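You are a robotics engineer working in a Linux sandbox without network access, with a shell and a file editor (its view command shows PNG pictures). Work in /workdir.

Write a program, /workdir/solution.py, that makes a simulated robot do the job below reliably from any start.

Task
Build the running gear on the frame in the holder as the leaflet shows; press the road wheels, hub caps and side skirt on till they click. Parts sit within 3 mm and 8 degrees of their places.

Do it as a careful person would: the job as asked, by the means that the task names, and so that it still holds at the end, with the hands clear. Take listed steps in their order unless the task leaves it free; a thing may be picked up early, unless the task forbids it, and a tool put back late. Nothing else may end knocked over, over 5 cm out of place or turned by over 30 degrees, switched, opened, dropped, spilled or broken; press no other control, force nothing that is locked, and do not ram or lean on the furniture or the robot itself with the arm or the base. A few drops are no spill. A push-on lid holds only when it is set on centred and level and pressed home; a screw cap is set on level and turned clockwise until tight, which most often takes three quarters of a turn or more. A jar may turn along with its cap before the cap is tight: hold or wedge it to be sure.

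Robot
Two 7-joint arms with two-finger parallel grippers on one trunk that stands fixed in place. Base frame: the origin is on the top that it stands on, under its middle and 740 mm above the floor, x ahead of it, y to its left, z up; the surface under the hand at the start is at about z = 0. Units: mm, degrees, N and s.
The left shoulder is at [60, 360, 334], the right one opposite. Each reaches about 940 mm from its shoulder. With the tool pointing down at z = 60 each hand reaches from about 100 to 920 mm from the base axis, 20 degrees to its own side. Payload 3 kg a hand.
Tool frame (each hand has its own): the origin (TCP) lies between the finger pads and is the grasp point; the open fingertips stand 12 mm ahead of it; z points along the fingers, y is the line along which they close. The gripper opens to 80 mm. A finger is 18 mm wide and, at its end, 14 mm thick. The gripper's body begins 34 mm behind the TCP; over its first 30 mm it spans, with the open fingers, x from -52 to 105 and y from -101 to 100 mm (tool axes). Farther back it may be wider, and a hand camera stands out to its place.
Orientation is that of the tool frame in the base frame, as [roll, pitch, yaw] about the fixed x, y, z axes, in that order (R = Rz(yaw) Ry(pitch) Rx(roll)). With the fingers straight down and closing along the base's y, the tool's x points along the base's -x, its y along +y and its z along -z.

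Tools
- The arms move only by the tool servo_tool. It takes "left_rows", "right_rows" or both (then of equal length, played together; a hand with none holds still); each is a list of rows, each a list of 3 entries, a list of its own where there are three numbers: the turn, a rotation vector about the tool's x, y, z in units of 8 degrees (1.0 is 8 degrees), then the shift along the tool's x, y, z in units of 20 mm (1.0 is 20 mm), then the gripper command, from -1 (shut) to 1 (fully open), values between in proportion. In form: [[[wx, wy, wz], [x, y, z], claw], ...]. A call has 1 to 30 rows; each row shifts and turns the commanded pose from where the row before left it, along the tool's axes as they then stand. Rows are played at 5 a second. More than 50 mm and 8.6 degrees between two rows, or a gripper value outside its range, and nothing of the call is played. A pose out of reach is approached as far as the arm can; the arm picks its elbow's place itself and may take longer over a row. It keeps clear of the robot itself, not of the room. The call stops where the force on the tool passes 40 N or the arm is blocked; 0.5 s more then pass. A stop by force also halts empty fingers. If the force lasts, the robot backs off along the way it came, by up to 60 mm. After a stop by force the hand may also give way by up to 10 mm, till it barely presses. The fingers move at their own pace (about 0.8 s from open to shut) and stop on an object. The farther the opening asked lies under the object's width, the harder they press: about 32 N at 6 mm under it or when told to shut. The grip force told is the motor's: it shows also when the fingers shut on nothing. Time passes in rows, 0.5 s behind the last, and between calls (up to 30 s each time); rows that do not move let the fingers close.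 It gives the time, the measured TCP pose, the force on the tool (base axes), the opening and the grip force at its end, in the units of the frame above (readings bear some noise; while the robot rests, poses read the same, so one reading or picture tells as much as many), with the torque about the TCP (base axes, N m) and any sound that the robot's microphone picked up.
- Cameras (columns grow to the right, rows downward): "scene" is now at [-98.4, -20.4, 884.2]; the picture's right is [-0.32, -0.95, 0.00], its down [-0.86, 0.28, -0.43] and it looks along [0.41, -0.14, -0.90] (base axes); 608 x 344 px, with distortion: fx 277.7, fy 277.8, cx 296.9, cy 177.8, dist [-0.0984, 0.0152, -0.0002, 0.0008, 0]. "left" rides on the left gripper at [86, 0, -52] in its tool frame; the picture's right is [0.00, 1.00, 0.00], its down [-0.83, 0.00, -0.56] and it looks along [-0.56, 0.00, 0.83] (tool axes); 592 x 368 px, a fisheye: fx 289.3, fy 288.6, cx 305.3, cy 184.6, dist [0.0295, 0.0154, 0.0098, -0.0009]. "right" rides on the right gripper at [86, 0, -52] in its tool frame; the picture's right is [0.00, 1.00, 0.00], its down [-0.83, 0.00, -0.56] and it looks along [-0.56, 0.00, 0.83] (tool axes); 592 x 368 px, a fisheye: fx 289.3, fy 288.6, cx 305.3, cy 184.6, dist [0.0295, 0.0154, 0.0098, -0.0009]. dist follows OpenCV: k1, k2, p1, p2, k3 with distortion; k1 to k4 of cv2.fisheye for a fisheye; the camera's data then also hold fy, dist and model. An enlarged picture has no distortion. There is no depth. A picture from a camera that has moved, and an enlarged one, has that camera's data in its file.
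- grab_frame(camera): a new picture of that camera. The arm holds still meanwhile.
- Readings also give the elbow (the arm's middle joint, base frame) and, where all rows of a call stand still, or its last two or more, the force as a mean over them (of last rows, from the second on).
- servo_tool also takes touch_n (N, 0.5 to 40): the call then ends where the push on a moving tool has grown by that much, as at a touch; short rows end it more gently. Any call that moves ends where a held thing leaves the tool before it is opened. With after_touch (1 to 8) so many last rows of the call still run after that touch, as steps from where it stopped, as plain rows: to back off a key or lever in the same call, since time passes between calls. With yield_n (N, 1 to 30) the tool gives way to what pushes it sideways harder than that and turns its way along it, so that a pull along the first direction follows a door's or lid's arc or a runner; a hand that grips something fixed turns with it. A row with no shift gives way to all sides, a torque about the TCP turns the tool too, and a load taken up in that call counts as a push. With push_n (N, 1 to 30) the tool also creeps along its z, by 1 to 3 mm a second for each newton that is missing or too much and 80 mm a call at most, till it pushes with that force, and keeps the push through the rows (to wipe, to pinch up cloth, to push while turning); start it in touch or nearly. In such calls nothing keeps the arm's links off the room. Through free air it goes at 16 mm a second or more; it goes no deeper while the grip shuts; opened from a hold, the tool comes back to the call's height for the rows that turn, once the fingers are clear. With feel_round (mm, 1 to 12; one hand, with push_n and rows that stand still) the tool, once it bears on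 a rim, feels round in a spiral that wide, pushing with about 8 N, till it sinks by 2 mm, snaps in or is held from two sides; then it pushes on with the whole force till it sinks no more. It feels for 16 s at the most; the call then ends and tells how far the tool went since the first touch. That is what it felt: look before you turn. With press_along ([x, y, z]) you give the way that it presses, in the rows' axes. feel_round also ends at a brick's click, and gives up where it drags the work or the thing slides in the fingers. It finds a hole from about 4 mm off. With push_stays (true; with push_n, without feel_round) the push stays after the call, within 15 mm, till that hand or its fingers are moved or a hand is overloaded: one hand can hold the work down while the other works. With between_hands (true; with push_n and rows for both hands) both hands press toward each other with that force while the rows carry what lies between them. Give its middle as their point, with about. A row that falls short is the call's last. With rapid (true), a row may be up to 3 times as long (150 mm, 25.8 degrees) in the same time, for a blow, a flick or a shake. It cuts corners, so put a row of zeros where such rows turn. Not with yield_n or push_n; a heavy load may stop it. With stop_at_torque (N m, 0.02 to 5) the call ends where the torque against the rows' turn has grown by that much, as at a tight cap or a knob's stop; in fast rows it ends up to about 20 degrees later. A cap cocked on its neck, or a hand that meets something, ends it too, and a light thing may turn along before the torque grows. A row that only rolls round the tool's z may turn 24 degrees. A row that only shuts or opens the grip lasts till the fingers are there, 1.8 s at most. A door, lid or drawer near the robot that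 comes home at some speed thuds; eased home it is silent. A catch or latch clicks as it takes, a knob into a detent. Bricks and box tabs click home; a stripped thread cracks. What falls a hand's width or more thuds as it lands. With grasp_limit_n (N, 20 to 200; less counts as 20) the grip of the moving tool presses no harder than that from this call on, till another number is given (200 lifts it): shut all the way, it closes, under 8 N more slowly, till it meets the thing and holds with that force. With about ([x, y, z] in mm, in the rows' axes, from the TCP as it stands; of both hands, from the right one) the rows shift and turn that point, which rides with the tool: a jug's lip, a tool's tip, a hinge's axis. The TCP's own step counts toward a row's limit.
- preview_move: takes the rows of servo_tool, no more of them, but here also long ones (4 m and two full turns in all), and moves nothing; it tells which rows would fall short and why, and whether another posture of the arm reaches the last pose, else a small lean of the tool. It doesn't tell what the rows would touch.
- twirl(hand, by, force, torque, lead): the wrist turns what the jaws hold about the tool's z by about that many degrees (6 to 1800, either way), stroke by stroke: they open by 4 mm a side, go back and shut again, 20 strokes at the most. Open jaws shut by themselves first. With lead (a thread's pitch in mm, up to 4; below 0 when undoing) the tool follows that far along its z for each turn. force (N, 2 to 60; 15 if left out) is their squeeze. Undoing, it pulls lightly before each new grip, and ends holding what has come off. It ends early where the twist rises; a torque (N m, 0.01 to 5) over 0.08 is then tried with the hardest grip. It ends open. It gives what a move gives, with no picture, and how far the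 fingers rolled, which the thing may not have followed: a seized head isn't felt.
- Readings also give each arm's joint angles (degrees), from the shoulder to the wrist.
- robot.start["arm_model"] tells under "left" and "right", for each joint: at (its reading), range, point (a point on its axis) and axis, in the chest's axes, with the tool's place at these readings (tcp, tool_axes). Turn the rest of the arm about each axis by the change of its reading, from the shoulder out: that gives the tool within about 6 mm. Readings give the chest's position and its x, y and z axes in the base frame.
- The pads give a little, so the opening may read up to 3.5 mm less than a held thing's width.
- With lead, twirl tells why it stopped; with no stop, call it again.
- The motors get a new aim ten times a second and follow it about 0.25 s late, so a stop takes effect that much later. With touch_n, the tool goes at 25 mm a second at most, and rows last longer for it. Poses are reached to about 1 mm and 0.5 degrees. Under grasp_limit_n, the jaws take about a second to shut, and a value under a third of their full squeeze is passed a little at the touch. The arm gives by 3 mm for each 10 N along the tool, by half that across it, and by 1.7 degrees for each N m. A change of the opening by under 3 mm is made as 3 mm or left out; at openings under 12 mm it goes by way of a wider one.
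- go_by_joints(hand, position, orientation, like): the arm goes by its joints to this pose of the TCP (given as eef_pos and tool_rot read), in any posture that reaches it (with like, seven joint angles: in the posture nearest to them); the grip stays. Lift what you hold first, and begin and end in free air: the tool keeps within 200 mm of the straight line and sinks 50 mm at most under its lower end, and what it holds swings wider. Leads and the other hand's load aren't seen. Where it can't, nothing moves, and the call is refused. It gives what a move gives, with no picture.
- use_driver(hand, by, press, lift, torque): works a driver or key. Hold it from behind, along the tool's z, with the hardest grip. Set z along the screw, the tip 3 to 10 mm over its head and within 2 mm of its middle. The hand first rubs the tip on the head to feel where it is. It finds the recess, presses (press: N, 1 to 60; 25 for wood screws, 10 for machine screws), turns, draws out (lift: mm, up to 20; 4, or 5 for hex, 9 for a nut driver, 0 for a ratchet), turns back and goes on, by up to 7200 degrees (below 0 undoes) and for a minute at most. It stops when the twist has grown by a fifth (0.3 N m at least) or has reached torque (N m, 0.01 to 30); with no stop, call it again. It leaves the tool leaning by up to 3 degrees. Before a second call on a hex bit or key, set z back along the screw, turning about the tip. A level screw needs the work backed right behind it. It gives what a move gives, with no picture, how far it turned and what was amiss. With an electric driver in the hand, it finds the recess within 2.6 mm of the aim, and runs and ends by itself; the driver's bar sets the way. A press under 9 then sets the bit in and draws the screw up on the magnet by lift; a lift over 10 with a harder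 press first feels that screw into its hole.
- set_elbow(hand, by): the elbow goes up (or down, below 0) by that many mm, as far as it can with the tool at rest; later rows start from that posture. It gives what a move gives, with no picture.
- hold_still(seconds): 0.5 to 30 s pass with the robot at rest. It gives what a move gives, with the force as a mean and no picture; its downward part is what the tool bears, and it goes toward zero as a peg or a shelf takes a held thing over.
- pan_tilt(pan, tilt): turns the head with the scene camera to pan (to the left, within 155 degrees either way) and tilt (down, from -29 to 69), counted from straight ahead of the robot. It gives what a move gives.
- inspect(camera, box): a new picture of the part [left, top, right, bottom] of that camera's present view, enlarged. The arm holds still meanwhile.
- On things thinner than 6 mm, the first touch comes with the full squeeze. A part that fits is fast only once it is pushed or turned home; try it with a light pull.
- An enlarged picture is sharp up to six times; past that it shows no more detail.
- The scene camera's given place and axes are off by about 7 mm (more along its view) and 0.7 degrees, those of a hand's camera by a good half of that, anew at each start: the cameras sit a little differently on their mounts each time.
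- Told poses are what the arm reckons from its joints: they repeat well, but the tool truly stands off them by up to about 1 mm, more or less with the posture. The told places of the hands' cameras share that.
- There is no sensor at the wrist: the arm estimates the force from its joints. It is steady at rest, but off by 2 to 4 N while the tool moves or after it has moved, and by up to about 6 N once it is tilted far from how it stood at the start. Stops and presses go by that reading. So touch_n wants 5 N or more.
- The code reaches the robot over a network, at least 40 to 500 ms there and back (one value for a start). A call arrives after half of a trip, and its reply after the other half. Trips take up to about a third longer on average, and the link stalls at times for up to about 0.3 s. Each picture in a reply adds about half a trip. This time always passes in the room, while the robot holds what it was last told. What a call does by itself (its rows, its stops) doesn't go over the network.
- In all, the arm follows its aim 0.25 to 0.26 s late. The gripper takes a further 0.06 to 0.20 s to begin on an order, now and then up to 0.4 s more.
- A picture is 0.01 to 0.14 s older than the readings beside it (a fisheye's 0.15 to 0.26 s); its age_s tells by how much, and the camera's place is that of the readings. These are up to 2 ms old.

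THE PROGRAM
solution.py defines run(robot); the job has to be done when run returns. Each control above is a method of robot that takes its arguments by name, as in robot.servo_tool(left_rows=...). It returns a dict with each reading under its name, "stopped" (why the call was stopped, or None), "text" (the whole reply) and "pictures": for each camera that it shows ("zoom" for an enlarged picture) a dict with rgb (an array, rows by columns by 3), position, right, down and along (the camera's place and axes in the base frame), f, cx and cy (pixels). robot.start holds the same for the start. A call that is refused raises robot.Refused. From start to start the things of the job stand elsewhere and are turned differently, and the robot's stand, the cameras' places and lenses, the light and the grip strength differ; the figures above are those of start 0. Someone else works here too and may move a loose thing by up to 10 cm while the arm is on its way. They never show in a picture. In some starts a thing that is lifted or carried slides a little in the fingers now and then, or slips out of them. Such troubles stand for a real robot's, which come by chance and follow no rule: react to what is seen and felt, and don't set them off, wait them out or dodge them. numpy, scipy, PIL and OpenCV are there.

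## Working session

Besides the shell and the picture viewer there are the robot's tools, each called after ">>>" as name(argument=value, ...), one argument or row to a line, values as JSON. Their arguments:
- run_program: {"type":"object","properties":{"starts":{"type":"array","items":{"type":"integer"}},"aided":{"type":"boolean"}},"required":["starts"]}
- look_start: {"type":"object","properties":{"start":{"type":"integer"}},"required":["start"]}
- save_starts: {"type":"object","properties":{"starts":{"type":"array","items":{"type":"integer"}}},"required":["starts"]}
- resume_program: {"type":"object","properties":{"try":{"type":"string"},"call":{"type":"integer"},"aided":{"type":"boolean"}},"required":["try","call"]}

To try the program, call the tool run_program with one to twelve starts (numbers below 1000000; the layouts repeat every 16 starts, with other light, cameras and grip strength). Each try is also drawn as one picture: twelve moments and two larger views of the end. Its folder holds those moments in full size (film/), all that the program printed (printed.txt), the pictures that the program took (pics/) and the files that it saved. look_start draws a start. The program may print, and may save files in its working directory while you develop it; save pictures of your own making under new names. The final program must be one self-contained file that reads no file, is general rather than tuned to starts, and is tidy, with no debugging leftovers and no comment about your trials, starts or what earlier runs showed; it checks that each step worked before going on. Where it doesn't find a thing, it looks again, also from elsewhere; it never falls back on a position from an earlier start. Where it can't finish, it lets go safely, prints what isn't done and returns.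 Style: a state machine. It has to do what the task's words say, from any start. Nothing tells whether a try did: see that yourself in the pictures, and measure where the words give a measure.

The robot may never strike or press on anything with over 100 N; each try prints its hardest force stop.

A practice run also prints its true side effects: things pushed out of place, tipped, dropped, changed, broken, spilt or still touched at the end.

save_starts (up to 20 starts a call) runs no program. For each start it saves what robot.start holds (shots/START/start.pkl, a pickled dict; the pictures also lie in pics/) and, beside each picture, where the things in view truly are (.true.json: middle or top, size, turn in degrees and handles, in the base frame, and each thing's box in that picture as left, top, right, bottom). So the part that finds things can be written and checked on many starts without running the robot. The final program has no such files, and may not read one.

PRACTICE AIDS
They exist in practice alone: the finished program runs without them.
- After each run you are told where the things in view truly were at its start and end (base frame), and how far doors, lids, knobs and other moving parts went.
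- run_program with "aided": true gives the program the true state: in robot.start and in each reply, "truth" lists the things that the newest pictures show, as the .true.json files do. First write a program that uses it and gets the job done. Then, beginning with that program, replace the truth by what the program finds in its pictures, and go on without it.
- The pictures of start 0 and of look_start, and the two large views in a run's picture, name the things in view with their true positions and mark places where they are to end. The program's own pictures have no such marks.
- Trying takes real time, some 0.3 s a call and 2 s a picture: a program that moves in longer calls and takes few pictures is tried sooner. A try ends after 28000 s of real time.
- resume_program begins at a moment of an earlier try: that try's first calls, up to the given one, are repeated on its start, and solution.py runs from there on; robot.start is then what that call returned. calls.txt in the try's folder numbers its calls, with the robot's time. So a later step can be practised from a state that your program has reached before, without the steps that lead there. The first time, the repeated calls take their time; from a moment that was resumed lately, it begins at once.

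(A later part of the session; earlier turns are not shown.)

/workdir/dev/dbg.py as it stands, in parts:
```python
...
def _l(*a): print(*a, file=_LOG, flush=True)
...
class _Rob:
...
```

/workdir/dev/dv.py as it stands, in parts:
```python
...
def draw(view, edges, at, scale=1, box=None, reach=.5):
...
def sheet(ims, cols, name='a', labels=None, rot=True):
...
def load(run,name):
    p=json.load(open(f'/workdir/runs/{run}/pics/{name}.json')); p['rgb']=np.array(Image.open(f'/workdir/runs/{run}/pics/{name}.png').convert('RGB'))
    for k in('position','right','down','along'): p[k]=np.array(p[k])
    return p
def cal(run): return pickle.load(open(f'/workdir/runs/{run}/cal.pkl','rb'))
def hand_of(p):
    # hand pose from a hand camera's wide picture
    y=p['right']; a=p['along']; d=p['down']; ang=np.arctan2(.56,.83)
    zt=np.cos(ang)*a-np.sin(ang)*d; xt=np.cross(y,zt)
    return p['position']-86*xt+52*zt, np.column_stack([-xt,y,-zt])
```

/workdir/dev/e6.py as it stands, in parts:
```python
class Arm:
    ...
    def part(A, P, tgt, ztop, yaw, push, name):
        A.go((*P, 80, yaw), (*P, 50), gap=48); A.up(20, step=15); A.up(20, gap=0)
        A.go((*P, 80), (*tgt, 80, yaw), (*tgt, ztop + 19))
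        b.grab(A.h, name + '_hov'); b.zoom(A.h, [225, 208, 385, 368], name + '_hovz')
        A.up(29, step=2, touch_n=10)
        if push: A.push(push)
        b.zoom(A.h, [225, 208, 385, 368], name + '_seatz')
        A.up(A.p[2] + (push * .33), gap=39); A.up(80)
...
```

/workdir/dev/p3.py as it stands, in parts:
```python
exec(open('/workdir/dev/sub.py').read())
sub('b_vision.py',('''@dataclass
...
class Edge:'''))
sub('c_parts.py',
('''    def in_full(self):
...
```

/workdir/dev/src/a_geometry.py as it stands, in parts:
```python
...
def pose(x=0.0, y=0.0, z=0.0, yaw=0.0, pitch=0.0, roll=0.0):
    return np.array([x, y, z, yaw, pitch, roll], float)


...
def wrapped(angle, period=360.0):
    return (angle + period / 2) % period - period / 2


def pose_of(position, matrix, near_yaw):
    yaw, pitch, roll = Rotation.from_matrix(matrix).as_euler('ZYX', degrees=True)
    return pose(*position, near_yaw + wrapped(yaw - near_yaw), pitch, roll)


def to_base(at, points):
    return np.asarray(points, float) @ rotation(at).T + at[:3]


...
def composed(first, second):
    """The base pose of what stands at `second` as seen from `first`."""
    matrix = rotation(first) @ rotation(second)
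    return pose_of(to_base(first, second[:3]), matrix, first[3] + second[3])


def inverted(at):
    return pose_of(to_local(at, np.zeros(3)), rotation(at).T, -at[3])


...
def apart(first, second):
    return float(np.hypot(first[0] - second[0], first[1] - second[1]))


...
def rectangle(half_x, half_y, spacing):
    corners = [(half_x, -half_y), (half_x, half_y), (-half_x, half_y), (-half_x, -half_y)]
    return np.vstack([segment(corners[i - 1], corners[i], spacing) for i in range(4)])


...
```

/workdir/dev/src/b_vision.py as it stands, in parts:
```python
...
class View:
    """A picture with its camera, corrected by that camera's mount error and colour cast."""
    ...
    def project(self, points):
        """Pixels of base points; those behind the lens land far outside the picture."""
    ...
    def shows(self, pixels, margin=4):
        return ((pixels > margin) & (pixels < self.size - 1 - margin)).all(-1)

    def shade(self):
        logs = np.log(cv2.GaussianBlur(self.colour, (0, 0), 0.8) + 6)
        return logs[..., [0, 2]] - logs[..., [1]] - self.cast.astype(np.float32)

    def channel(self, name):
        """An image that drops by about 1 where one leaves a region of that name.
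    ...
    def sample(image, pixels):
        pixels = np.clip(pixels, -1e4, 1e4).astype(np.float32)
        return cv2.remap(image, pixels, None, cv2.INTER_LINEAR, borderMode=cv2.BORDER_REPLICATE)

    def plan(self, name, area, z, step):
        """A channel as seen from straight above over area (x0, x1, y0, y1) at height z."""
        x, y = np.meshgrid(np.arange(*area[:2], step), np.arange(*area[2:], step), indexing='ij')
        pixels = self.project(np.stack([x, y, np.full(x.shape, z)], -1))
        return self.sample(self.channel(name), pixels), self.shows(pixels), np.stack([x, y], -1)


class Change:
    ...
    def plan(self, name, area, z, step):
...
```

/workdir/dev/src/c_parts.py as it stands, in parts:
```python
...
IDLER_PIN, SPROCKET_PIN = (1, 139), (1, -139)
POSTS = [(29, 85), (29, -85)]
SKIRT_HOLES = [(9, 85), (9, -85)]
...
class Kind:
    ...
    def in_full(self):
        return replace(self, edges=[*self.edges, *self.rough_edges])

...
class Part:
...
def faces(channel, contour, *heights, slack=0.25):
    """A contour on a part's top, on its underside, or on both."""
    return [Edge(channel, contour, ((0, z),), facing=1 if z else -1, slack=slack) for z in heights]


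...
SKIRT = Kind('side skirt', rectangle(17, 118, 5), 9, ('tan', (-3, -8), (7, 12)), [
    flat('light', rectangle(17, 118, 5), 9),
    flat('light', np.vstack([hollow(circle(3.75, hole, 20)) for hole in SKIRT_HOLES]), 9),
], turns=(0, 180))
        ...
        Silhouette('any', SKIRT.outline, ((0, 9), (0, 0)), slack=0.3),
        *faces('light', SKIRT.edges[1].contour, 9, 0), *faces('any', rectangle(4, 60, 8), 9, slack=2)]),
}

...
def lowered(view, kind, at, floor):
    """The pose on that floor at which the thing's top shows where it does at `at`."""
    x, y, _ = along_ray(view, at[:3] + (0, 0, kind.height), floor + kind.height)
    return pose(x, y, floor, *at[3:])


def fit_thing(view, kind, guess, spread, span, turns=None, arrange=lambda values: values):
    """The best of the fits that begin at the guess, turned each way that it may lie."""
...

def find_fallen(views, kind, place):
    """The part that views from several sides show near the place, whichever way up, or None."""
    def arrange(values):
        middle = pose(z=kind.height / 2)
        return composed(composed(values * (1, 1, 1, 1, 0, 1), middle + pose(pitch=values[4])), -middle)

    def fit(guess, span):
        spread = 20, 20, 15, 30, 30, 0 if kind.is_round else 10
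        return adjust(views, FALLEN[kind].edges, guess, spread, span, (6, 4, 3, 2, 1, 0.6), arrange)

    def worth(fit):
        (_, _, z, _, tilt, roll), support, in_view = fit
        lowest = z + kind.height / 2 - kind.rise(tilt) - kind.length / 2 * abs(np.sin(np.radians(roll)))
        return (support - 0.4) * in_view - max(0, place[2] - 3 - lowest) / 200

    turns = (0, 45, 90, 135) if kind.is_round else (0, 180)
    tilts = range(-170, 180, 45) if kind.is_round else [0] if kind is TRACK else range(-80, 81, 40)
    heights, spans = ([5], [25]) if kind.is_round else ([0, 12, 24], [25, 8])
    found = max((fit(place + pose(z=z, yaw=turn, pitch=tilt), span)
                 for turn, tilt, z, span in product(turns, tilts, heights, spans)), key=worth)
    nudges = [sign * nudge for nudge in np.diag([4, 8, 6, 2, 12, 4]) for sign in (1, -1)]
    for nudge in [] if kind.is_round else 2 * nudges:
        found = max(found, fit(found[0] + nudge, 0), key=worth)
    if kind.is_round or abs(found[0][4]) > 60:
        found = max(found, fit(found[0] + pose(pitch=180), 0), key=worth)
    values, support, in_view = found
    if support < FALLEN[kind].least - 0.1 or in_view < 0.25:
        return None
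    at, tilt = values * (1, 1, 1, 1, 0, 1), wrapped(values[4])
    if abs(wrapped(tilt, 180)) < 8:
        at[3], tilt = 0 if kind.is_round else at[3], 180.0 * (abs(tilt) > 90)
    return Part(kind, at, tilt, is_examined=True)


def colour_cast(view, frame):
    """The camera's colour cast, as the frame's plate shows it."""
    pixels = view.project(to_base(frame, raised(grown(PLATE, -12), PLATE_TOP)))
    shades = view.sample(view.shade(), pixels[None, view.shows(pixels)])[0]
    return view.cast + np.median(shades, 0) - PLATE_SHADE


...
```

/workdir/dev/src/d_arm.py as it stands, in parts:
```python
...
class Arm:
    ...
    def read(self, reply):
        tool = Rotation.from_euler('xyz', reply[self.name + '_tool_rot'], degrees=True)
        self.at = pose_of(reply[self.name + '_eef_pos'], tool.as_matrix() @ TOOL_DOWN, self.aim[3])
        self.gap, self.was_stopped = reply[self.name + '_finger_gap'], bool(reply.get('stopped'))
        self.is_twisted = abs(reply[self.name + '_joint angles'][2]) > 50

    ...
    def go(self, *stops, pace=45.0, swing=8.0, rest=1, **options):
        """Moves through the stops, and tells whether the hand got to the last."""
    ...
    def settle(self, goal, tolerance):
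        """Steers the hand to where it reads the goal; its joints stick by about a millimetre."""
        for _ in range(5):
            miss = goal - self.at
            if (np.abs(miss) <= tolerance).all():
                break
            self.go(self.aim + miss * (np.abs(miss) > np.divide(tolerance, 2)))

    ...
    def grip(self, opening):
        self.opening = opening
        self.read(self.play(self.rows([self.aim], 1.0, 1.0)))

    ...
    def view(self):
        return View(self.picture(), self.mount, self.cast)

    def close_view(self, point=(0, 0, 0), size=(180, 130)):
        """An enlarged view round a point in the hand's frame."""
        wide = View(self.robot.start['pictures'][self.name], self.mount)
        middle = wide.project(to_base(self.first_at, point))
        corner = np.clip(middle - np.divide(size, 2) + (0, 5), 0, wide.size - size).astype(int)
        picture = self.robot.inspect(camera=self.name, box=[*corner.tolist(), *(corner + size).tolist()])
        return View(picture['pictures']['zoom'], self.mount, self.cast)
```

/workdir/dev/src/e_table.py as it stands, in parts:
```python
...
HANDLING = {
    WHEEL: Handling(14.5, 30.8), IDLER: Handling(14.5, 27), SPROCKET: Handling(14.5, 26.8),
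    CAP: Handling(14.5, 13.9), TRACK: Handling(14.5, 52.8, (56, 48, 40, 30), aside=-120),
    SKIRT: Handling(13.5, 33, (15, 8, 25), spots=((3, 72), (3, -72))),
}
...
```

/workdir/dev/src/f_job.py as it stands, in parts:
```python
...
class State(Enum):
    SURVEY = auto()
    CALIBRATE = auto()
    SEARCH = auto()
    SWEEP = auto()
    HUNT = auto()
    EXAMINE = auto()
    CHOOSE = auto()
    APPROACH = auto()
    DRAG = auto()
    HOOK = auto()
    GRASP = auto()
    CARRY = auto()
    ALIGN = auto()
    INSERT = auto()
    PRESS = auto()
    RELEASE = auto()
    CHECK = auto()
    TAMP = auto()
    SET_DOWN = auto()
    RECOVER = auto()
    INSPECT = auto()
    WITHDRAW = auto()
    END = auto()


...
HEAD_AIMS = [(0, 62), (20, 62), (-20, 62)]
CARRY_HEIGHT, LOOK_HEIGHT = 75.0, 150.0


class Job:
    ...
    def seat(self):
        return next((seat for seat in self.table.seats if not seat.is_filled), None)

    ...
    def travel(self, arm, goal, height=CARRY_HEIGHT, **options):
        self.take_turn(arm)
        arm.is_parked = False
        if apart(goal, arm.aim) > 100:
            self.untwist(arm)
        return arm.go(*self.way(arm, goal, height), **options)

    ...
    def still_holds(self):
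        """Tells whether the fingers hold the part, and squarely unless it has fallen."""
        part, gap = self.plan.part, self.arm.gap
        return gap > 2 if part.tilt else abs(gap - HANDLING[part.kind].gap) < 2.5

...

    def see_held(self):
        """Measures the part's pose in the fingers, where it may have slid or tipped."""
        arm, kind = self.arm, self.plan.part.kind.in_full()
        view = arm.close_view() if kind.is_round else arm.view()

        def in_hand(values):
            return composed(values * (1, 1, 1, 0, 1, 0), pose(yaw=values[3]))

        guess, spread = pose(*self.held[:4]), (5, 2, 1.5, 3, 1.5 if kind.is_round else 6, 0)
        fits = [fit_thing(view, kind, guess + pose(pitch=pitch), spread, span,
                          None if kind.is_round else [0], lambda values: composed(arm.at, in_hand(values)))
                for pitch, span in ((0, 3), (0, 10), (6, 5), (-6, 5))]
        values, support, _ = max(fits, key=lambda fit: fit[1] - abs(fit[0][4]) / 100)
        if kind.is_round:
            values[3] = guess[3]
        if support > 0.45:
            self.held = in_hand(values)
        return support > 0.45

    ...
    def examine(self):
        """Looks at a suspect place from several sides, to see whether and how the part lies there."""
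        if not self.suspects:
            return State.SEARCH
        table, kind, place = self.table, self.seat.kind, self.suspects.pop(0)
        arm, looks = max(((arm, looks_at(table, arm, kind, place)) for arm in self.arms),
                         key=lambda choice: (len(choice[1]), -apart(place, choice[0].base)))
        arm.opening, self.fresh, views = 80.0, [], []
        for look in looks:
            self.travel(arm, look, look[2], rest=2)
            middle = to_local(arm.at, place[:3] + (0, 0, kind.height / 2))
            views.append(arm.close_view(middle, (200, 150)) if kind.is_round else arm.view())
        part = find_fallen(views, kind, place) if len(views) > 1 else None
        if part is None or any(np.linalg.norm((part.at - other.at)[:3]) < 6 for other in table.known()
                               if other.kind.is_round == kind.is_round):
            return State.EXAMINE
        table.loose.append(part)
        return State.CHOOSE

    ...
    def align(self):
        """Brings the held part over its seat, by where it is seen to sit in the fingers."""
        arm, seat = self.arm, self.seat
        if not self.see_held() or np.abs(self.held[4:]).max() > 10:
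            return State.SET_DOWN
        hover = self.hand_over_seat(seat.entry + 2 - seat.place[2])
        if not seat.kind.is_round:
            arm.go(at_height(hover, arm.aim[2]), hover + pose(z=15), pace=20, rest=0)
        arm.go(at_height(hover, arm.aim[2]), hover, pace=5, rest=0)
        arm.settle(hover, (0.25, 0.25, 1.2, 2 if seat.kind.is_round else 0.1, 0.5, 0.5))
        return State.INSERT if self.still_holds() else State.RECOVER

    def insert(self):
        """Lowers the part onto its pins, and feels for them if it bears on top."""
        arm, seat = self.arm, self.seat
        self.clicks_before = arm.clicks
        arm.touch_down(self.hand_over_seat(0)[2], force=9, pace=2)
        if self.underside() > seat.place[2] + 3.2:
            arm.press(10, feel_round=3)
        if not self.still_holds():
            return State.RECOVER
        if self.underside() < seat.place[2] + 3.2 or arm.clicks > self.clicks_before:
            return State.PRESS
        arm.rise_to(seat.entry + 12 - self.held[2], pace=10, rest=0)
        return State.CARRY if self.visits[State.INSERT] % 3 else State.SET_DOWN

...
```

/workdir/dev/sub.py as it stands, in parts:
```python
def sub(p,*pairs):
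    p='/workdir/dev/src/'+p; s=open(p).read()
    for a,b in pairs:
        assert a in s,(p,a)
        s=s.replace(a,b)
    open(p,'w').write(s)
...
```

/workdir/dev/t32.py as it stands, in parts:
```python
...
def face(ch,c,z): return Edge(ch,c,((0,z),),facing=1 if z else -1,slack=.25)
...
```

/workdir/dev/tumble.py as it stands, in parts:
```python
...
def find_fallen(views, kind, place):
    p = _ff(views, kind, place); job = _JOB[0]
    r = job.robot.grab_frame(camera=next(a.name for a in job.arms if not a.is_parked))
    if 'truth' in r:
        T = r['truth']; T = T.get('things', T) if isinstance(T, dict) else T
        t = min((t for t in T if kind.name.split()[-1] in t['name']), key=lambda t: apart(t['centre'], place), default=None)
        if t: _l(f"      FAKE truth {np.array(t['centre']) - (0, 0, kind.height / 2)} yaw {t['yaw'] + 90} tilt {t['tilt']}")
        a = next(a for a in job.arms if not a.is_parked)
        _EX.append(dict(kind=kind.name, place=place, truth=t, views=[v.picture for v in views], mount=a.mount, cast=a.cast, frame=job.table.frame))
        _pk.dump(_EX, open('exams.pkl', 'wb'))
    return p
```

View /workdir/pics/a.png

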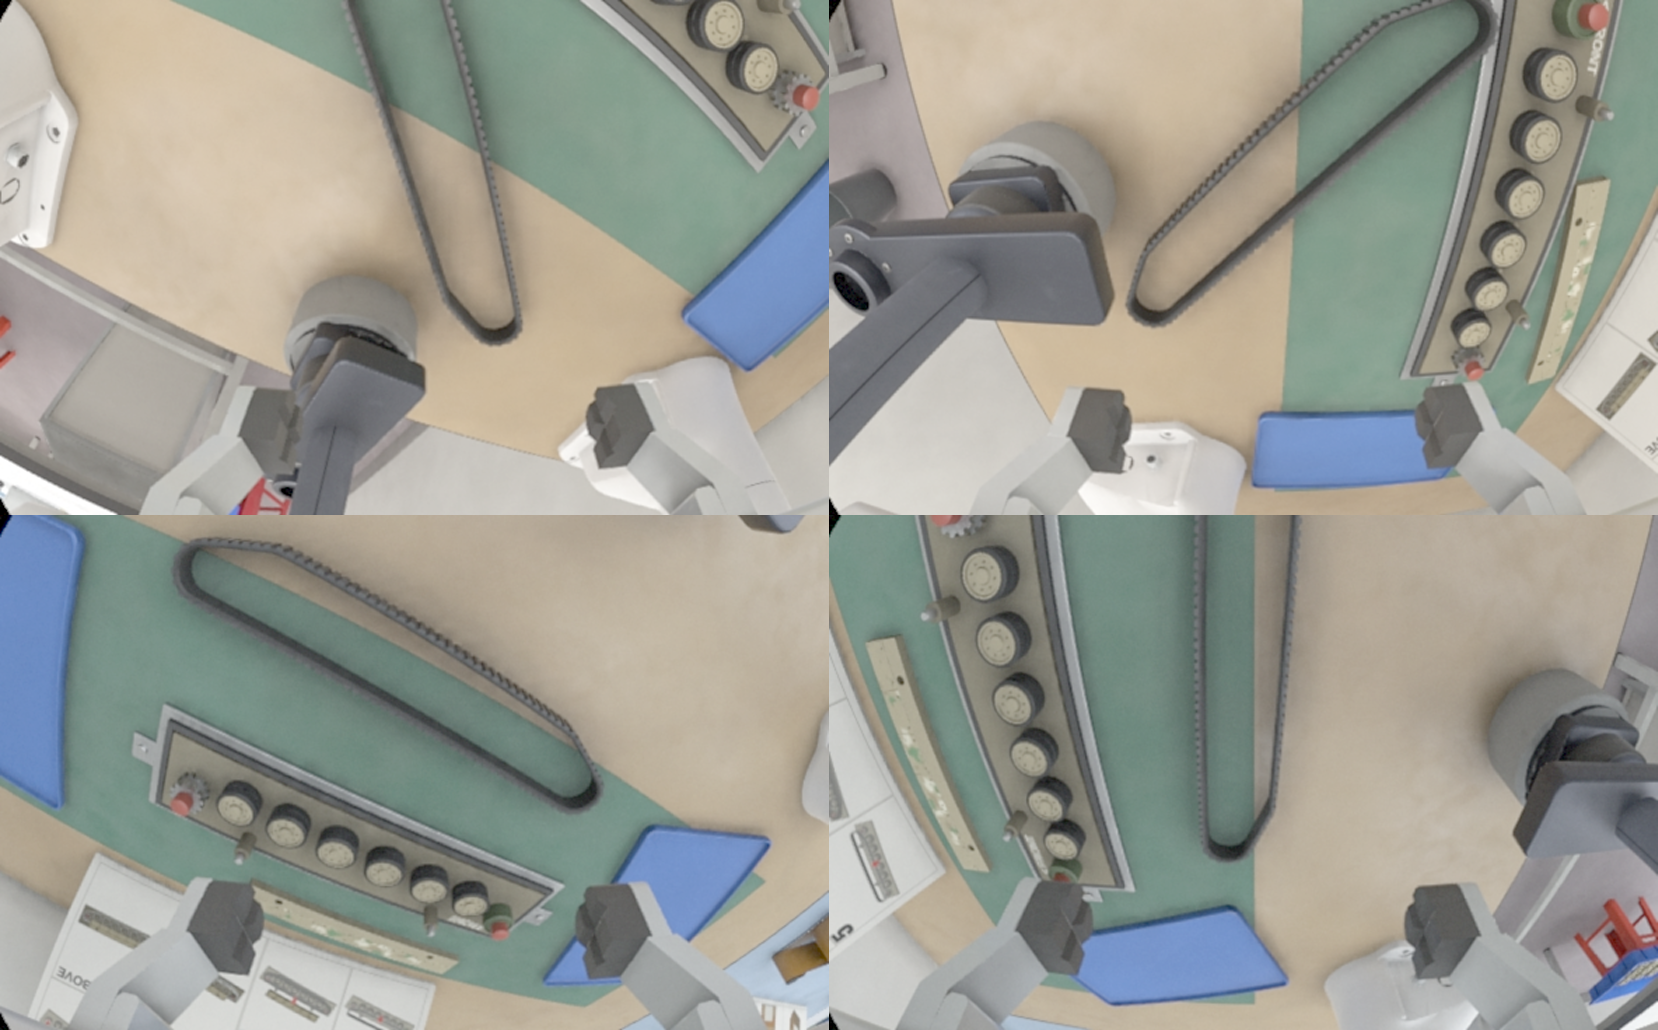

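```bash
cd /workdir/dev; cat > t47.py <<'EOF'
exec(open('dv.py').read())
import re
def measure(view, at):
    grid=np.array(list(product(np.arange(-11,3,1.5),np.arange(-70,70,1.5),[9])))
    px=view.project(to_base(at,grid)); px=px[view.shows(px)][None]
    L=view.sample(view.channel('light'),px)[0]; S=view.sample(view.shade(),px)[0]
    return len(L),np.ptp(np.percentile(L,(5,95))),np.ptp(np.percentile(S[:,0],(3,97)))
ims=[]
for run in sorted(os.listdir('/workdir/runs')):
    if run[:3] not in ('026','027','029','031') or not os.path.exists(f'/workdir/runs/{run}/cal.pkl'): continue
    C=cal(run); names=[os.path.basename(f)[:-4] for f in sorted(glob.glob(f'/workdir/runs/{run}/pics/*.png'))]
    hand=[n for n in names if n.endswith(('left','right'))][-1]
    p=load(run,hand); v=View(p,*C[hand.split('_')[1]][1:]); pos,Rm=hand_of(p); at=pose_of(pos,Rm,0)
    fr=C['scene'][0]; sk=pose(pos[0],fr[1],pos[2]-13.5,0); sk,sup,_=fit_thing(v,SKIRT,sk,(3,5,1.5,3,0,0),6,[0])
    z=load(run,names[-1]); vz=View(z,*C['scene'][1:])
    print(run,hand,round(sup,2),np.round(measure(v,sk),2),'head',np.round(measure(vz,composed(fr,pose(20,0,33))),2))
    if run in('031_start48','031_start52','031_start57','031_start55'): ims.append(draw(v,SKIRT.edges,sk))
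sheet(ims,2,rot=False)
EOF
OMP_NUM_THREADS=1 python3 t47.py
```

```text
027_start33 332_left 0.21 [896.     2.77   0.13] head [940.     2.61   0.44]
027_start34 327_left 0.25 [883.     1.99   0.18] head [231.     1.73   0.36]
027_start35 348_right 0.2 [574.     0.96   0.16] head [681.     0.2    0.08]
027_start36 331_left 0.28 [487.     5.03   0.53] head [940.     2.8    0.43]
027_start38 329_left 0.09 [580.     4.32   0.16] head [940.     2.65   0.37]
027_start40 331_left 0.22 [570.     4.37   0.45] head [940.     1.97   0.44]
027_start43 333_right 0.41 [822.     1.19   0.14] head [940.     1.89   0.42]
027_start45 345_left 0.16 [364.     1.35   0.15] head [940.     5.17   0.39]Traceback (most recent call last):
  File "/workdir/dev/t47.py", line 16, in <module>
    print(run,hand,round(sup,2),np.round(measure(v,sk),2),'head',np.round(measure(vz,composed(fr,pose(20,0,33))),2))
                                         ~~~~~~~^^^^^^
  File "/workdir/dev/t47.py", line 6, in measure
    L=view.sample(view.channel('light'),px)[0]; S=view.sample(view.shade(),px)[0]
      ~~~~~~~~~~~^^^^^^^^^^^^^^^^^^^^^^^^^^
  File "/workdir/dev/src/b_vision.py", line 79, in sample
    return cv2.remap(image, pixels, None, cv2.INTER_LINEAR, borderMode=cv2.BORDER_REPLICATE)
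           ~~~~~~~~~^^^^^^^^^^^^^^^^^^^^^^^^^^^^^^^^^^^^^^^^^^^^^^^^^^^^^^^^^^^^^^^^^^^^^^^^
cv2.error: OpenCV(4.12.0) /io/opencv/modules/imgproc/src/imgwarp.cpp:1703: error: (-215:Assertion failed) !_map1.empty() in function 'remap'
```

View /workdir/pics/a.png

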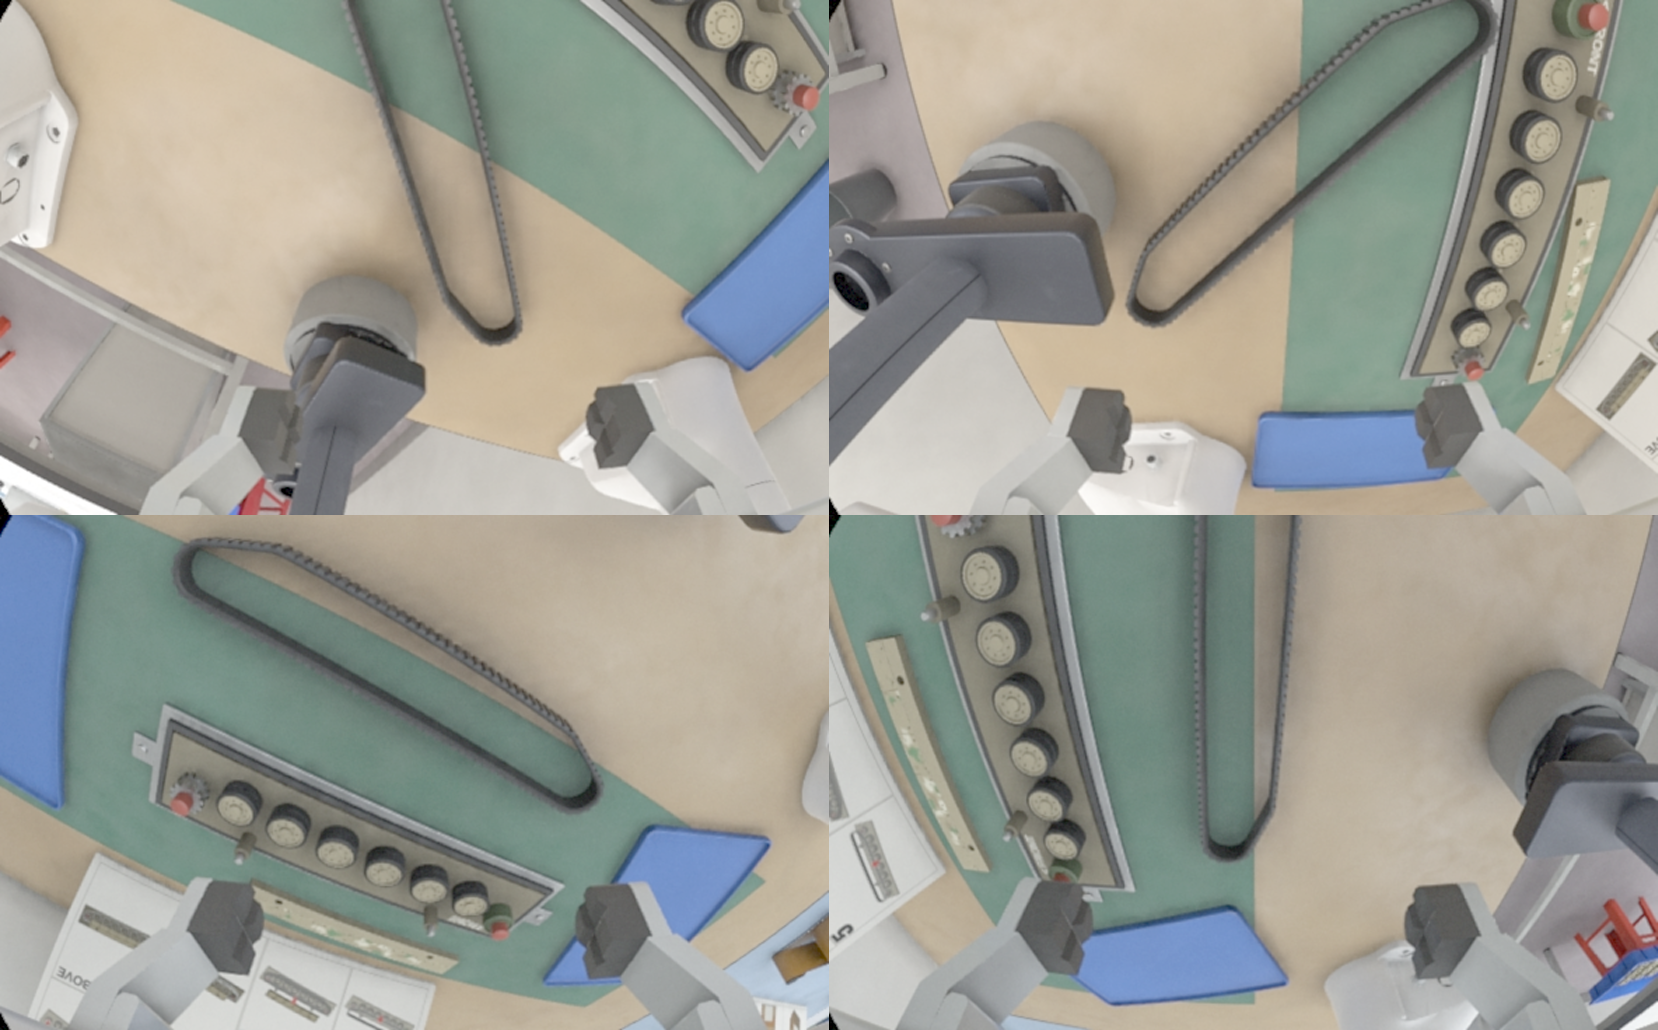

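```bash
cd /workdir/dev; ls ../runs/027_start33/pics/*.png | wc -l; ls ../runs/027_start33/pics | grep png | tail -4 | tr '\n' ' '; tail -1 ../runs/027_start33/calls.txt
cat > /tmp/p.py <<'EOF'
exec(open('/workdir/dev/sub.py').read())
sub('c_parts.py',
("""        *faces('light', SKIRT.edges[1].contour, 9, 0), *faces('any', rectangle(4, 60, 8), 9, slack=2)]),
""","""        *faces('light', SKIRT.edges[1].contour, 9, 0)]),
"""),
('''def find_fallen(views, kind, place):
    """The part that views from several sides show near the place, whichever way up, or None."""
''','''def find_fallen(views, kind, place, head):
    """The part that views from several sides show where the head saw a change, or None.

    It may lie any way up, and on top of other things. A long part's faces aren't told apart.
    """
'''),
("""    heights, spans = ([5], [25]) if kind.is_round else ([0, 12, 24], [25, 8])
    found = max((fit(place + pose(z=z, yaw=turn, pitch=tilt), span)
""","""    heights, spans = ([5], [25]) if kind.is_round else ([0, 12, 24, 36], [25, 8])
    found = max((fit(lowered(head, kind, place, place[2] + z) + pose(yaw=turn, pitch=tilt), span)
"""),
("""    if kind.is_round or abs(found[0][4]) > 60:
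""","""    if kind.is_round:
"""),
("""    at, tilt = values * (1, 1, 1, 1, 0, 1), wrapped(values[4])
""","""    at, tilt = values * (1, 1, 1, 1, 0, 1), wrapped(values[4])
    if abs(tilt) > 90 and not kind.is_round:
        at, tilt = at * (1, 1, 1, 1, 0, -1) + pose(yaw=180), -wrapped(tilt + 180)
"""),
("""def colour_cast(view, frame):""",'''def shows_print(view, at):
    """Tells whether a skirt at that pose shows its camouflage; its underside is plain."""
    pixels = view.project(to_base(at, list(product(range(-11, 3), range(-70, 70), [SKIRT.height]))))
    redness = view.sample(view.shade(), pixels[None, view.shows(pixels)])[0, :, 0]
    return np.ptp(np.percentile(redness, (3, 97))) > PRINT_CONTRAST


def colour_cast(view, frame):'''),
("POSTS = [","PRINT_CONTRAST = 0.15\nPOSTS = ["))
sub('f_job.py',
("    ALIGN = auto()\n","    ALIGN = auto()\n    TURN_OVER = auto()\n"),
("part = find_fallen(views, kind, place) if len(views) > 1 else None","part = find_fallen(views, kind, place, View(self.head_picture)) if len(views) > 1 else None"),
('''    def see_held(self):
        """Measures the part's pose in the fingers, where it may have slid or tipped."""
        arm, kind = self.arm, self.plan.part.kind.in_full()
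        view = arm.close_view() if kind.is_round else arm.view()
''','''    def see_held(self, view):
        """Measures the part's pose in the fingers, where it may have slid or tipped."""
        arm, kind = self.arm, self.plan.part.kind.in_full()
'''),
("""        if not self.see_held() or np.abs(self.held[4:]).max() > 10:
            return State.SET_DOWN
""","""        view = arm.close_view() if seat.kind.is_round else arm.view()
        if not self.see_held(view) or np.abs(self.held[4:]).max() > 10:
            return State.SET_DOWN
        if seat.kind is SKIRT and not shows_print(view, composed(arm.at, self.held)):
            return State.TURN_OVER
"""),
("""    def insert(self):""",'''    def turn_over(self):
        """Passes a skirt that is upside down to the other hand, which takes it from the other face."""
        giver, taker = self.arm, next(arm for arm in self.arms if arm is not self.arm)
        along, middle = self.held[0] - TAKEN_OVER_AT, pose(*HANDOVER)
        offer = middle + pose(roll=-90 * giver.side)
        self.travel(giver, middle, middle[2], rest=0)
        giver.go(offer, swing=6, rest=2)
        take = composed(offer, pose(along, 0, 2 * self.held[2] + SKIRT.height, roll=180))
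        take[5] = -90 * taker.side
        taker.opening, taker.is_parked = SKIRT.width + 24, False
        near = composed(take, pose(z=40))
        if not (self.still_holds() and taker.go(composed(take, pose(z=150)), near, swing=6, rest=0)):
            return self.part_hands(giver, taker)
        taker.go(take, pace=5, touch_n=15)
        taker.settle(take, (2, 0.7, 0.7, 1, 1, 1))
        taker.grip(0)
        if abs(taker.gap - HANDLING[SKIRT].gap) > 2.5:
            return self.part_hands(giver, taker)
        self.held = pose(TAKEN_OVER_AT, 0, self.held[2], -self.held[3])
        self.plan = replace(self.plan, arm=taker, grip=inverted(self.held))
        return self.part_hands(taker, giver)

    def part_hands(self, holder, other):
        """Ends a handover: the empty hand opens and leaves, and both come upright again."""
        other.grip(SKIRT.width + 24)
        away = composed(other.aim, pose(z=60))
        other.go(away, pace=15, rest=0)
        other.go(pose(400, 380 * other.side, 450, other.easy_yaw), swing=6, rest=0)
        other.is_parked = True
        holder.go(pose(*HANDOVER), swing=6, rest=0)
        return State.CARRY

    def insert(self):'''),
("CARRY_HEIGHT, LOOK_HEIGHT = 75.0, 150.0\n","CARRY_HEIGHT, LOOK_HEIGHT = 75.0, 150.0\nHANDOVER, TAKEN_OVER_AT = (400, 0, 300), 50.0\n"))
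EOF
python3 /tmp/p.py
cat > only.py <<'EOF'


# ---- development: only the skirt, turned over once for no reason
_sio = seats_in_order
def seats_in_order(): return [s for s in _sio() if s.kind is SKIRT]
_sp = shows_print; _SP = []
def shows_print(view, at):
    pixels = view.project(to_base(at, list(product(range(-11, 3), range(-70, 70), [SKIRT.height]))))
    red = view.sample(view.shade(), pixels[None, view.shows(pixels)])[0, :, 0]
    r = _sp(view, at); _SP.append(r); _l(f'      FAKE print {np.ptp(np.percentile(red, (3, 97))):.3f} n {len(red)} {r}')
    return r and len(_SP) > 1
_g = _Rob.__getattr__
def _ga(s, n):
    f = _g(s, n)
    def g(**k):
        r = f(**k)
        if n == 'servo_tool' and _SP:
            side = 'left' if 'left_rows' in k else 'right'
            _l(f"        {side} {r[side+'_eef_pos']} rot {r[side+'_tool_rot']} j {r[side+'_joint angles']} el {r[side+'_elbow']} F {r[side+'_force']} gap {r[side+'_finger_gap']}")
        return r
    return g
_Rob.__getattr__ = _ga
EOF
sed -i 's/def find_fallen(views, kind, place):/def find_fallen(views, kind, place, head):/; s/_ff(views, kind, place);/_ff(views, kind, place, head);/; s/frame=job.table.frame))/frame=job.table.frame, head=head.origin))/' tumble.py
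cd ..; sh dev/mk.sh dev/dbg.py dev/only.py
```

```text
93
319_zoom.png 321_zoom.png 323_zoom.png 332_left.png 306 499.6 s go_by_joints
```

>>> run_program(
  starts=[52],
)

```text
start 52: the program ran to its end; ended at 228 s after 106 calls; force stops 0; side effects: none; picture: runs/032_start52/film.png
truly, at the start (base frame, mm): smooth idler middle [317.0, 344.0, 14.0], turned -70.0 degrees; toothed sprocket middle [482.0, -399.0, 14.0], turned -96.0 degrees; moulded track middle [199.0, -12.0, 10.0], turned 113.0 degrees; big road wheel middle [230.0, 235.0, 14.0], turned -70.0 degrees; big road wheel middle [305.0, 263.0, 14.0], turned -70.0 degrees; big road wheel middle [380.0, 291.0, 14.0], turned -70.0 degrees; big road wheel middle [370.0, -316.0, 14.0], turned -96.0 degrees; big road wheel middle [450.0, -324.0, 14.0], turned -96.0 degrees; big road wheel middle [529.0, -332.0, 14.0], turned -96.0 degrees; hub cap middle [242.0, 316.0, 11.0], turned -70.0 degrees; hub cap middle [402.0, -391.0, 11.0], turned -96.0 degrees; side skirt middle [497.0, 62.0, 6.0], turned -95.0 degrees; leaflet middle [648.0, -10.0, 133.0], turned -90.0 degrees; blue kitting tray middle [292.0, 297.0, 7.0], turned -70.0 degrees; track side frame middle [380.0, -10.0, 25.0], turned -90.0 degrees; red tape gun middle [158.0, 704.0, 29.0], turned 10.0 degrees
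truly, at the end (base frame, mm): smooth idler middle [317.0, 344.0, 14.0], turned -70.0 degrees; toothed sprocket middle [482.0, -399.0, 14.0], turned -96.0 degrees; moulded track middle [199.0, -12.0, 10.0], turned 113.0 degrees; big road wheel middle [230.0, 235.0, 14.0], turned -70.0 degrees; big road wheel middle [305.0, 263.0, 14.0], turned -70.0 degrees; big road wheel middle [380.0, 291.0, 14.0], turned -70.0 degrees; big road wheel middle [370.0, -316.0, 14.0], turned -96.0 degrees; big road wheel middle [450.0, -324.0, 14.0], turned -96.0 degrees; big road wheel middle [529.0, -332.0, 14.0], turned -96.0 degrees; hub cap middle [402.0, -391.0, 11.0], turned -96.0 degrees; side skirt middle [400.0, -10.0, 38.0], turned -90.0 degrees; blue kitting tray middle [446.0, -360.0, 7.0], turned -96.0 degrees
The running gear is complete.
```

```bash
cd /workdir; awk '/FAKE print/{p=1} p' runs/032_start52/log.txt | sed 's/  */ /g' | cut -c1-230 | head -75
```

```text
 FAKE print 0.391 n 1470 True
 127.8 #64-65 align -> TURN_OVER at [400. 5.9 82.9 -90.1 -0.1 -0.2] gap 33.2 tw 0 part-seat [ 0.6 1.3 35.7]
 left [400.3, 0.0, 299.3] rot [179.9, -0.2, 179.8] j [-24.9, -18.6, 68.3, 130.6, 20.4, 58.5, 31.0] el [26.9, 259.9, 643.0] F [-1.0, -0.1, -0.6] gap 33.2
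 left [400.8, 0.5, 300.0] rot [-89.8, 0.1, -179.7] j [-0.5, -5.1, 27.6, 152.1, 114.7, 77.8, -59.8] el [105.2, 321.9, 655.0] F [-3.7, -0.3, -1.6] gap 33.2
 right [364.1, -59.1, 299.0] rot [89.9, 0.0, -179.9] j [9.1, -13.6, 10.6, 162.2, 107.9, 82.3, -59.6] el [61.8, -344.0, 659.9] F [-4.7, -3.0, 0.7] gap 58.1
 #69 {'touch_n': 15} pos [363.5 -19.5 299.9] F [-5.8 -1.7 0.5] gap 58.1 heard None stop None
 right [363.5, -19.5, 299.9] rot [89.9, 0.0, -180.0] j [12.6, -11.3, 14.4, 159.4, 114.5, 78.6, -60.2] el [72.0, -335.9, 659.9] F [-5.8, -1.7, 0.5] gap 58.1
 right [363.7, -19.6, 300.6] rot [89.9, 0.1, -180.0] j [12.6, -11.4, 14.4, 159.4, 114.5, 78.7, -60.3] el [70.9, -336.9, 660.1] F [-5.8, -2.0, 2.5] gap 33.2
 left [400.7, 0.5, 299.8] rot [-90.0, 0.2, -179.7] j [-0.5, -5.1, 27.6, 152.1, 114.6, 77.7, -59.9] el [105.2, 321.9, 655.0] F [-3.9, -0.7, -1.0] gap 58.3
 left [400.2, 60.0, 299.5] rot [-90.0, 0.1, 179.9] j [-4.8, -8.7, 22.0, 156.4, 106.1, 83.9, -58.8] el [90.0, 331.1, 657.9] F [-2.7, 0.2, -0.3] gap 58.3
 left [399.8, 380.4, 449.7] rot [179.9, 0.1, 89.8] j [-12.9, -40.3, 6.9, 138.0, 4.6, 82.0, -98.4] el [-76.1, 318.9, 628.0] F [-1.5, -0.6, -0.5] gap 58.3
 right [398.7, -0.5, 299.8] rot [179.9, -0.1, 180.0] j [-6.0, -11.3, 51.2, 131.6, 10.7, 56.0, 38.6] el [56.0, -294.8, 654.0] F [-2.4, 0.0, -0.7] gap 33.2
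 159.7 #65-74 turn_over -> CARRY at [398.7 -0.5 299.8 0. 0.1 0.1] gap 33.2 tw 1 part-seat [ 48.8 8.5 252.5]
 right [397.9, -59.8, 81.9] rot [179.7, -0.3, -90.1] j [-4.3, 19.2, 40.9, 144.5, -31.6, 24.4, -25.5] el [227.0, -318.0, 611.9] F [-1.4, 0.3, 0.6] gap 33.2
 164.1 #74-75 carry -> ALIGN at [397.9 -59.8 81.9 89.9 0.3 0.3] gap 33.2 tw 0 part-seat [-1.9 -0.9 34.5]
 fit side skirt guess [ 50. 0. -14.2 -89.9 0. 0. ] -> [53.02, 0.05, -14.55, -89.95, 0.13, 0.0] sup 0.79 inview 0.55
 fit side skirt guess [ 50. 0. -14.2 -89.9 0. 0. ] -> [53.01, 0.05, -14.54, -89.95, 0.14, 0.0] sup 0.79 inview 0.55
 fit side skirt guess [ 50. 0. -14.2 -89.9 6. 0. ] -> [53.02, 0.05, -14.55, -89.95, 0.14, 0.0] sup 0.79 inview 0.55
 fit side skirt guess [ 50. 0. -14.2 -89.9 -6. 0. ] -> [53.02, 0.05, -14.54, -89.95, 0.13, 0.0] sup 0.79 inview 0.55
 FAKE print 0.016 n 1246 False
 164.1 #75-76 align -> TURN_OVER at [397.9 -59.8 81.9 89.9 0.3 0.3] gap 33.2 tw 0 part-seat [-2. 2.1 34.1]
 right [398.3, -0.1, 299.0] rot [-180.0, -0.2, -179.9] j [-32.3, -27.6, 73.7, 130.1, 30.4, 62.0, 23.9] el [-4.0, -226.1, 625.3] F [-1.9, 0.8, 0.2] gap 33.2
 right [398.4, -0.3, 299.7] rot [90.1, -0.1, 179.8] j [-8.1, -6.1, 35.4, 152.5, 115.1, 78.3, -59.2] el [100.1, -316.9, 655.0] F [-4.4, -1.8, -0.2] gap 33.2
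 left [402.3, 60.2, 300.1] rot [-89.9, -0.1, 179.9] j [-3.0, -8.2, 20.1, 156.0, 105.9, 83.7, -58.7] el [92.8, 333.2, 657.9] F [-4.2, 0.7, -1.5] gap 58.3
 #80 {'touch_n': 15} pos [404.1 22.5 299.6] F [-3.3 5.9 -1.1] gap 58.3 heard None stop None
 left [404.1, 22.5, 299.6] rot [-89.9, 0.0, -180.0] j [0.2, -5.9, 23.2, 153.3, 111.2, 79.8, -59.3] el [103.1, 327.1, 656.0] F [-3.3, 5.9, -1.1] gap 58.3
 left [403.3, 21.6, 299.7] rot [-90.0, 0.0, -179.9] j [0.3, -6.1, 23.3, 153.4, 111.5, 79.6, -59.3] el [101.9, 327.0, 656.0] F [-0.1, 8.4, -2.5] gap 58.3
 left [403.7, 20.6, 299.5] rot [-90.0, 0.0, -179.9] j [0.4, -5.9, 23.4, 153.3, 111.6, 79.5, -59.3] el [102.9, 327.0, 656.0] F [-0.2, 10.0, -2.1] gap 58.3
 left [403.4, 20.7, 298.8] rot [-90.1, -0.1, -179.8] j [0.4, -5.9, 23.4, 153.3, 111.6, 79.3, -59.3] el [102.1, 327.0, 655.9] F [-1.9, 9.8, 0.1] gap 33.0
 right [399.7, -4.1, 300.3] rot [90.0, -0.2, 179.7] j [-8.4, -6.2, 35.0, 152.7, 114.7, 78.9, -59.1] el [98.9, -318.1, 655.0] F [-5.8, -11.9, 3.7] gap 57.4
 right [398.1, -60.3, 300.1] rot [89.9, -0.1, 179.9] j [-12.1, -9.7, 29.5, 157.0, 107.1, 85.1, -58.3] el [85.1, -324.1, 658.0] F [-4.7, -0.4, 0.8] gap 58.3
 right [399.8, -379.9, 449.5] rot [180.0, -0.1, -89.8] j [-20.0, -41.0, 12.2, 137.9, 8.0, 82.5, -101.9] el [-72.1, -292.9, 624.9] F [-2.3, 0.4, -0.2] gap 58.3
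 left [401.2, -3.6, 299.4] rot [-179.9, -0.2, 179.9] j [-22.0, -15.8, 66.2, 130.3, 17.4, 57.5, 33.7] el [37.9, 270.1, 647.1] F [-1.1, 1.0, 0.6] gap 33.0
 197.8 #76-87 turn_over -> CARRY at [401.2 -3.6 299.4 -0.1 0.2 -0.1] gap 33.0 tw 1 part-seat [ 51.9 6.8 251.7]
 left [399.9, 40.6, 82.5] rot [-179.8, -0.2, 90.0] j [-13.2, 26.0, 50.6, 140.6, -43.4, 29.6, -16.1] el [255.2, 339.9, 595.1] F [-1.3, -0.8, 1.0] gap 33.0
 202.2 #87-88 carry -> ALIGN at [399.9 40.6 82.5 -90. 0.2 -0.2] gap 33.0 tw 1 part-seat [ 0.6 1.2 34.8]
 fit side skirt guess [ 50. 0. -14.5 89.9 0. 0. ] -> [47.05, -1.3, -15.25, 89.26, -1.8, 0.0] sup 0.66 inview 0.52
 fit side skirt guess [ 50. 0. -14.5 89.9 0. 0. ] -> [47.58, 0.04, -19.11, 90.04, 0.31, 0.0] sup 0.81 inview 0.55
 fit side skirt guess [ 50. 0. -14.5 89.9 6. 0. ] -> [45.35, -0.81, -16.61, 92.56, 8.22, 0.0] sup 0.45 inview 0.55
 fit side skirt guess [ 50. 0. -14.5 89.9 -6. 0. ] -> [47.59, 0.03, -19.08, 90.03, 0.28, 0.0] sup 0.81 inview 0.55
 FAKE print 0.375 n 1204 True
 left [399.4, 37.3, 76.9] rot [-179.8, 0.3, 90.0] j [-11.9, 27.1, 49.2, 140.1, -44.6, 28.9, -15.1] el [260.0, 338.1, 591.0] F [-1.4, 0.2, 1.1] gap 33.0
 left [399.7, 37.2, 62.3] rot [-179.8, 0.3, 90.1] j [-9.2, 29.1, 45.9, 139.2, -47.6, 27.8, -13.0] el [271.1, 334.0, 581.8] F [-1.6, 0.1, 1.3] gap 33.0
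 left [399.6, 37.2, 62.5] rot [-179.8, 0.3, 90.0] j [-9.2, 29.1, 45.9, 139.3, -47.6, 27.8, -13.0] el [271.1, 334.0, 581.8] F [-1.6, 0.0, 1.4] gap 33.0
 left [398.8, 37.3, 62.4] rot [-179.8, 0.3, 90.0] j [-9.1, 29.0, 45.9, 139.4, -47.7, 27.7, -12.8] el [269.9, 333.9, 581.9] F [-1.8, 0.1, 1.3] gap 33.0
 left [398.9, 37.3, 62.4] rot [-179.8, 0.3, 90.0] j [-9.1, 29.1, 45.9, 139.4, -47.7, 27.7, -12.8] el [269.9, 333.9, 581.9] F [-1.7, 0.2, 1.3] gap 33.0
 left [399.9, 37.4, 61.9] rot [-179.8, 0.3, 90.0] j [-9.1, 29.2, 45.8, 139.3, -47.7, 27.7, -12.9] el [271.1, 333.8, 581.9] F [-2.1, 0.1, 1.1] gap 33.0
 left [398.8, 36.6, 63.1] rot [-179.8, 0.3, 90.0] j [-9.2, 28.9, 46.1, 139.4, -47.4, 27.8, -12.9] el [270.1, 334.1, 583.0] F [-1.5, 0.0, -0.5] gap 33.0
 211.8 #88-96 align -> INSERT at [398.8 36.6 63.1 -90. -0.3 -0.2] gap 33.0 tw 0 part-seat [-0.5 -0.6 11.2]
 #97 {'touch_n': 9} pos [399.6 36.2 53.4] F [-2.3 1.9 4.5] gap 33.0 heard None stop None
 left [399.6, 36.2, 53.4] rot [179.6, 0.4, 90.0] j [-7.1, 30.1, 43.6, 138.9, -50.1, 26.6, -11.0] el [276.0, 329.8, 577.0] F [-2.3, 1.9, 4.5] gap 33.0
 213.8 #96-97 insert -> PRESS at [399.6 36.2 53.4 -90. -0.4 0.4] gap 33.0 tw 0 part-seat [ 0.5 -1. 1.6]
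 #98 {'push_n': 25} pos [399.3 36.6 52. ] F [-5.4 7.2 25. ] gap 33.0 heard snap stop None
 left [399.3, 36.6, 52.0] rot [179.9, 0.2, 89.9] j [-6.9, 30.4, 43.4, 138.7, -50.0, 26.8, -11.2] el [277.0, 328.8, 576.1] F [-5.4, 7.2, 25.0] gap 33.0
 left [399.1, 36.3, 52.1] rot [179.8, 0.2, 89.9] j [-6.8, 30.3, 43.3, 138.7, -49.9, 26.8, -11.1] el [277.0, 329.3, 577.2] F [0.1, 1.0, 0.8] gap 33.0
 217.5 #97-99 press -> RELEASE at [399.1 36.3 52.1 -90.1 -0.2 0.2] gap 33.0 tw 0 part-seat [-0.1 -0.8 0.1]
 left [399.0, 36.2, 52.9] rot [179.8, 0.2, 89.9] j [-7.0, 30.2, 43.5, 138.8, -49.7, 26.8, -11.3] el [275.9, 329.0, 577.0] F [-0.7, 0.5, 0.1] gap 41.8
 left [398.8, 37.4, 76.9] rot [179.8, 0.3, 89.9] j [-11.1, 26.5, 48.6, 140.4, -44.5, 28.3, -15.0] el [257.9, 336.0, 592.1] F [-0.9, 0.1, -0.4] gap 41.8
 left [398.7, 37.0, 85.1] rot [179.8, 0.2, 89.9] j [-12.5, 25.3, 50.4, 140.8, -42.6, 28.9, -16.3] el [251.9, 337.9, 597.0] F [-1.2, 0.0, -0.1] gap 41.8
 221.4 #99-102 release -> CHECK at [398.7 37. 85.1 -90.1 -0.2 0.2] gap 41.8 tw 1
 left [360.0, -9.2, 170.4] rot [179.8, 0.2, 89.9] j [-26.0, 13.6, 75.3, 141.2, -22.2, 37.0, -23.3] el [180.1, 330.0, 636.0] F [-0.6, -0.2, -1.7] gap 41.8
 fit side skirt guess [399.5 -9.7 33. -0. 0. 0. ] -> [399.34, -10.4, 33.13, -0.11, 0.0, 0.0] sup 0.99 inview 1.00
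 226.7 #102-105 check -> CHOOSE at [399.4 379.9 449.6 -89.9 0.1 0.1] gap 41.8 tw 0
 226.7 #105-105 choose -> INSPECT SEAT left part [471.5 14.2 2. 0.9] start [470.7 64.2 16.5 -89.1 0. 0. ] open 40 room 6.8 end [399.5 40.3 47.6 -90. 0. 0. ] tilt 0>0
 fit side skirt guess [399.5 -9.7 33. -0. 0. 0. ] -> [399.33, -10.38, 33.11, -0.11, 0.0, 0.0] sup 0.99 inview 1.00
 226.7 #105-106 inspect -> WITHDRAW at [399.4 379.9 449.6 -89.9 0.1 0.1] gap 41.8 tw 0
 226.7 #106-106 withdraw -> END at [399.4 379.9 449.6 -89.9 0.1 0.1] gap 41.8 tw 0
```

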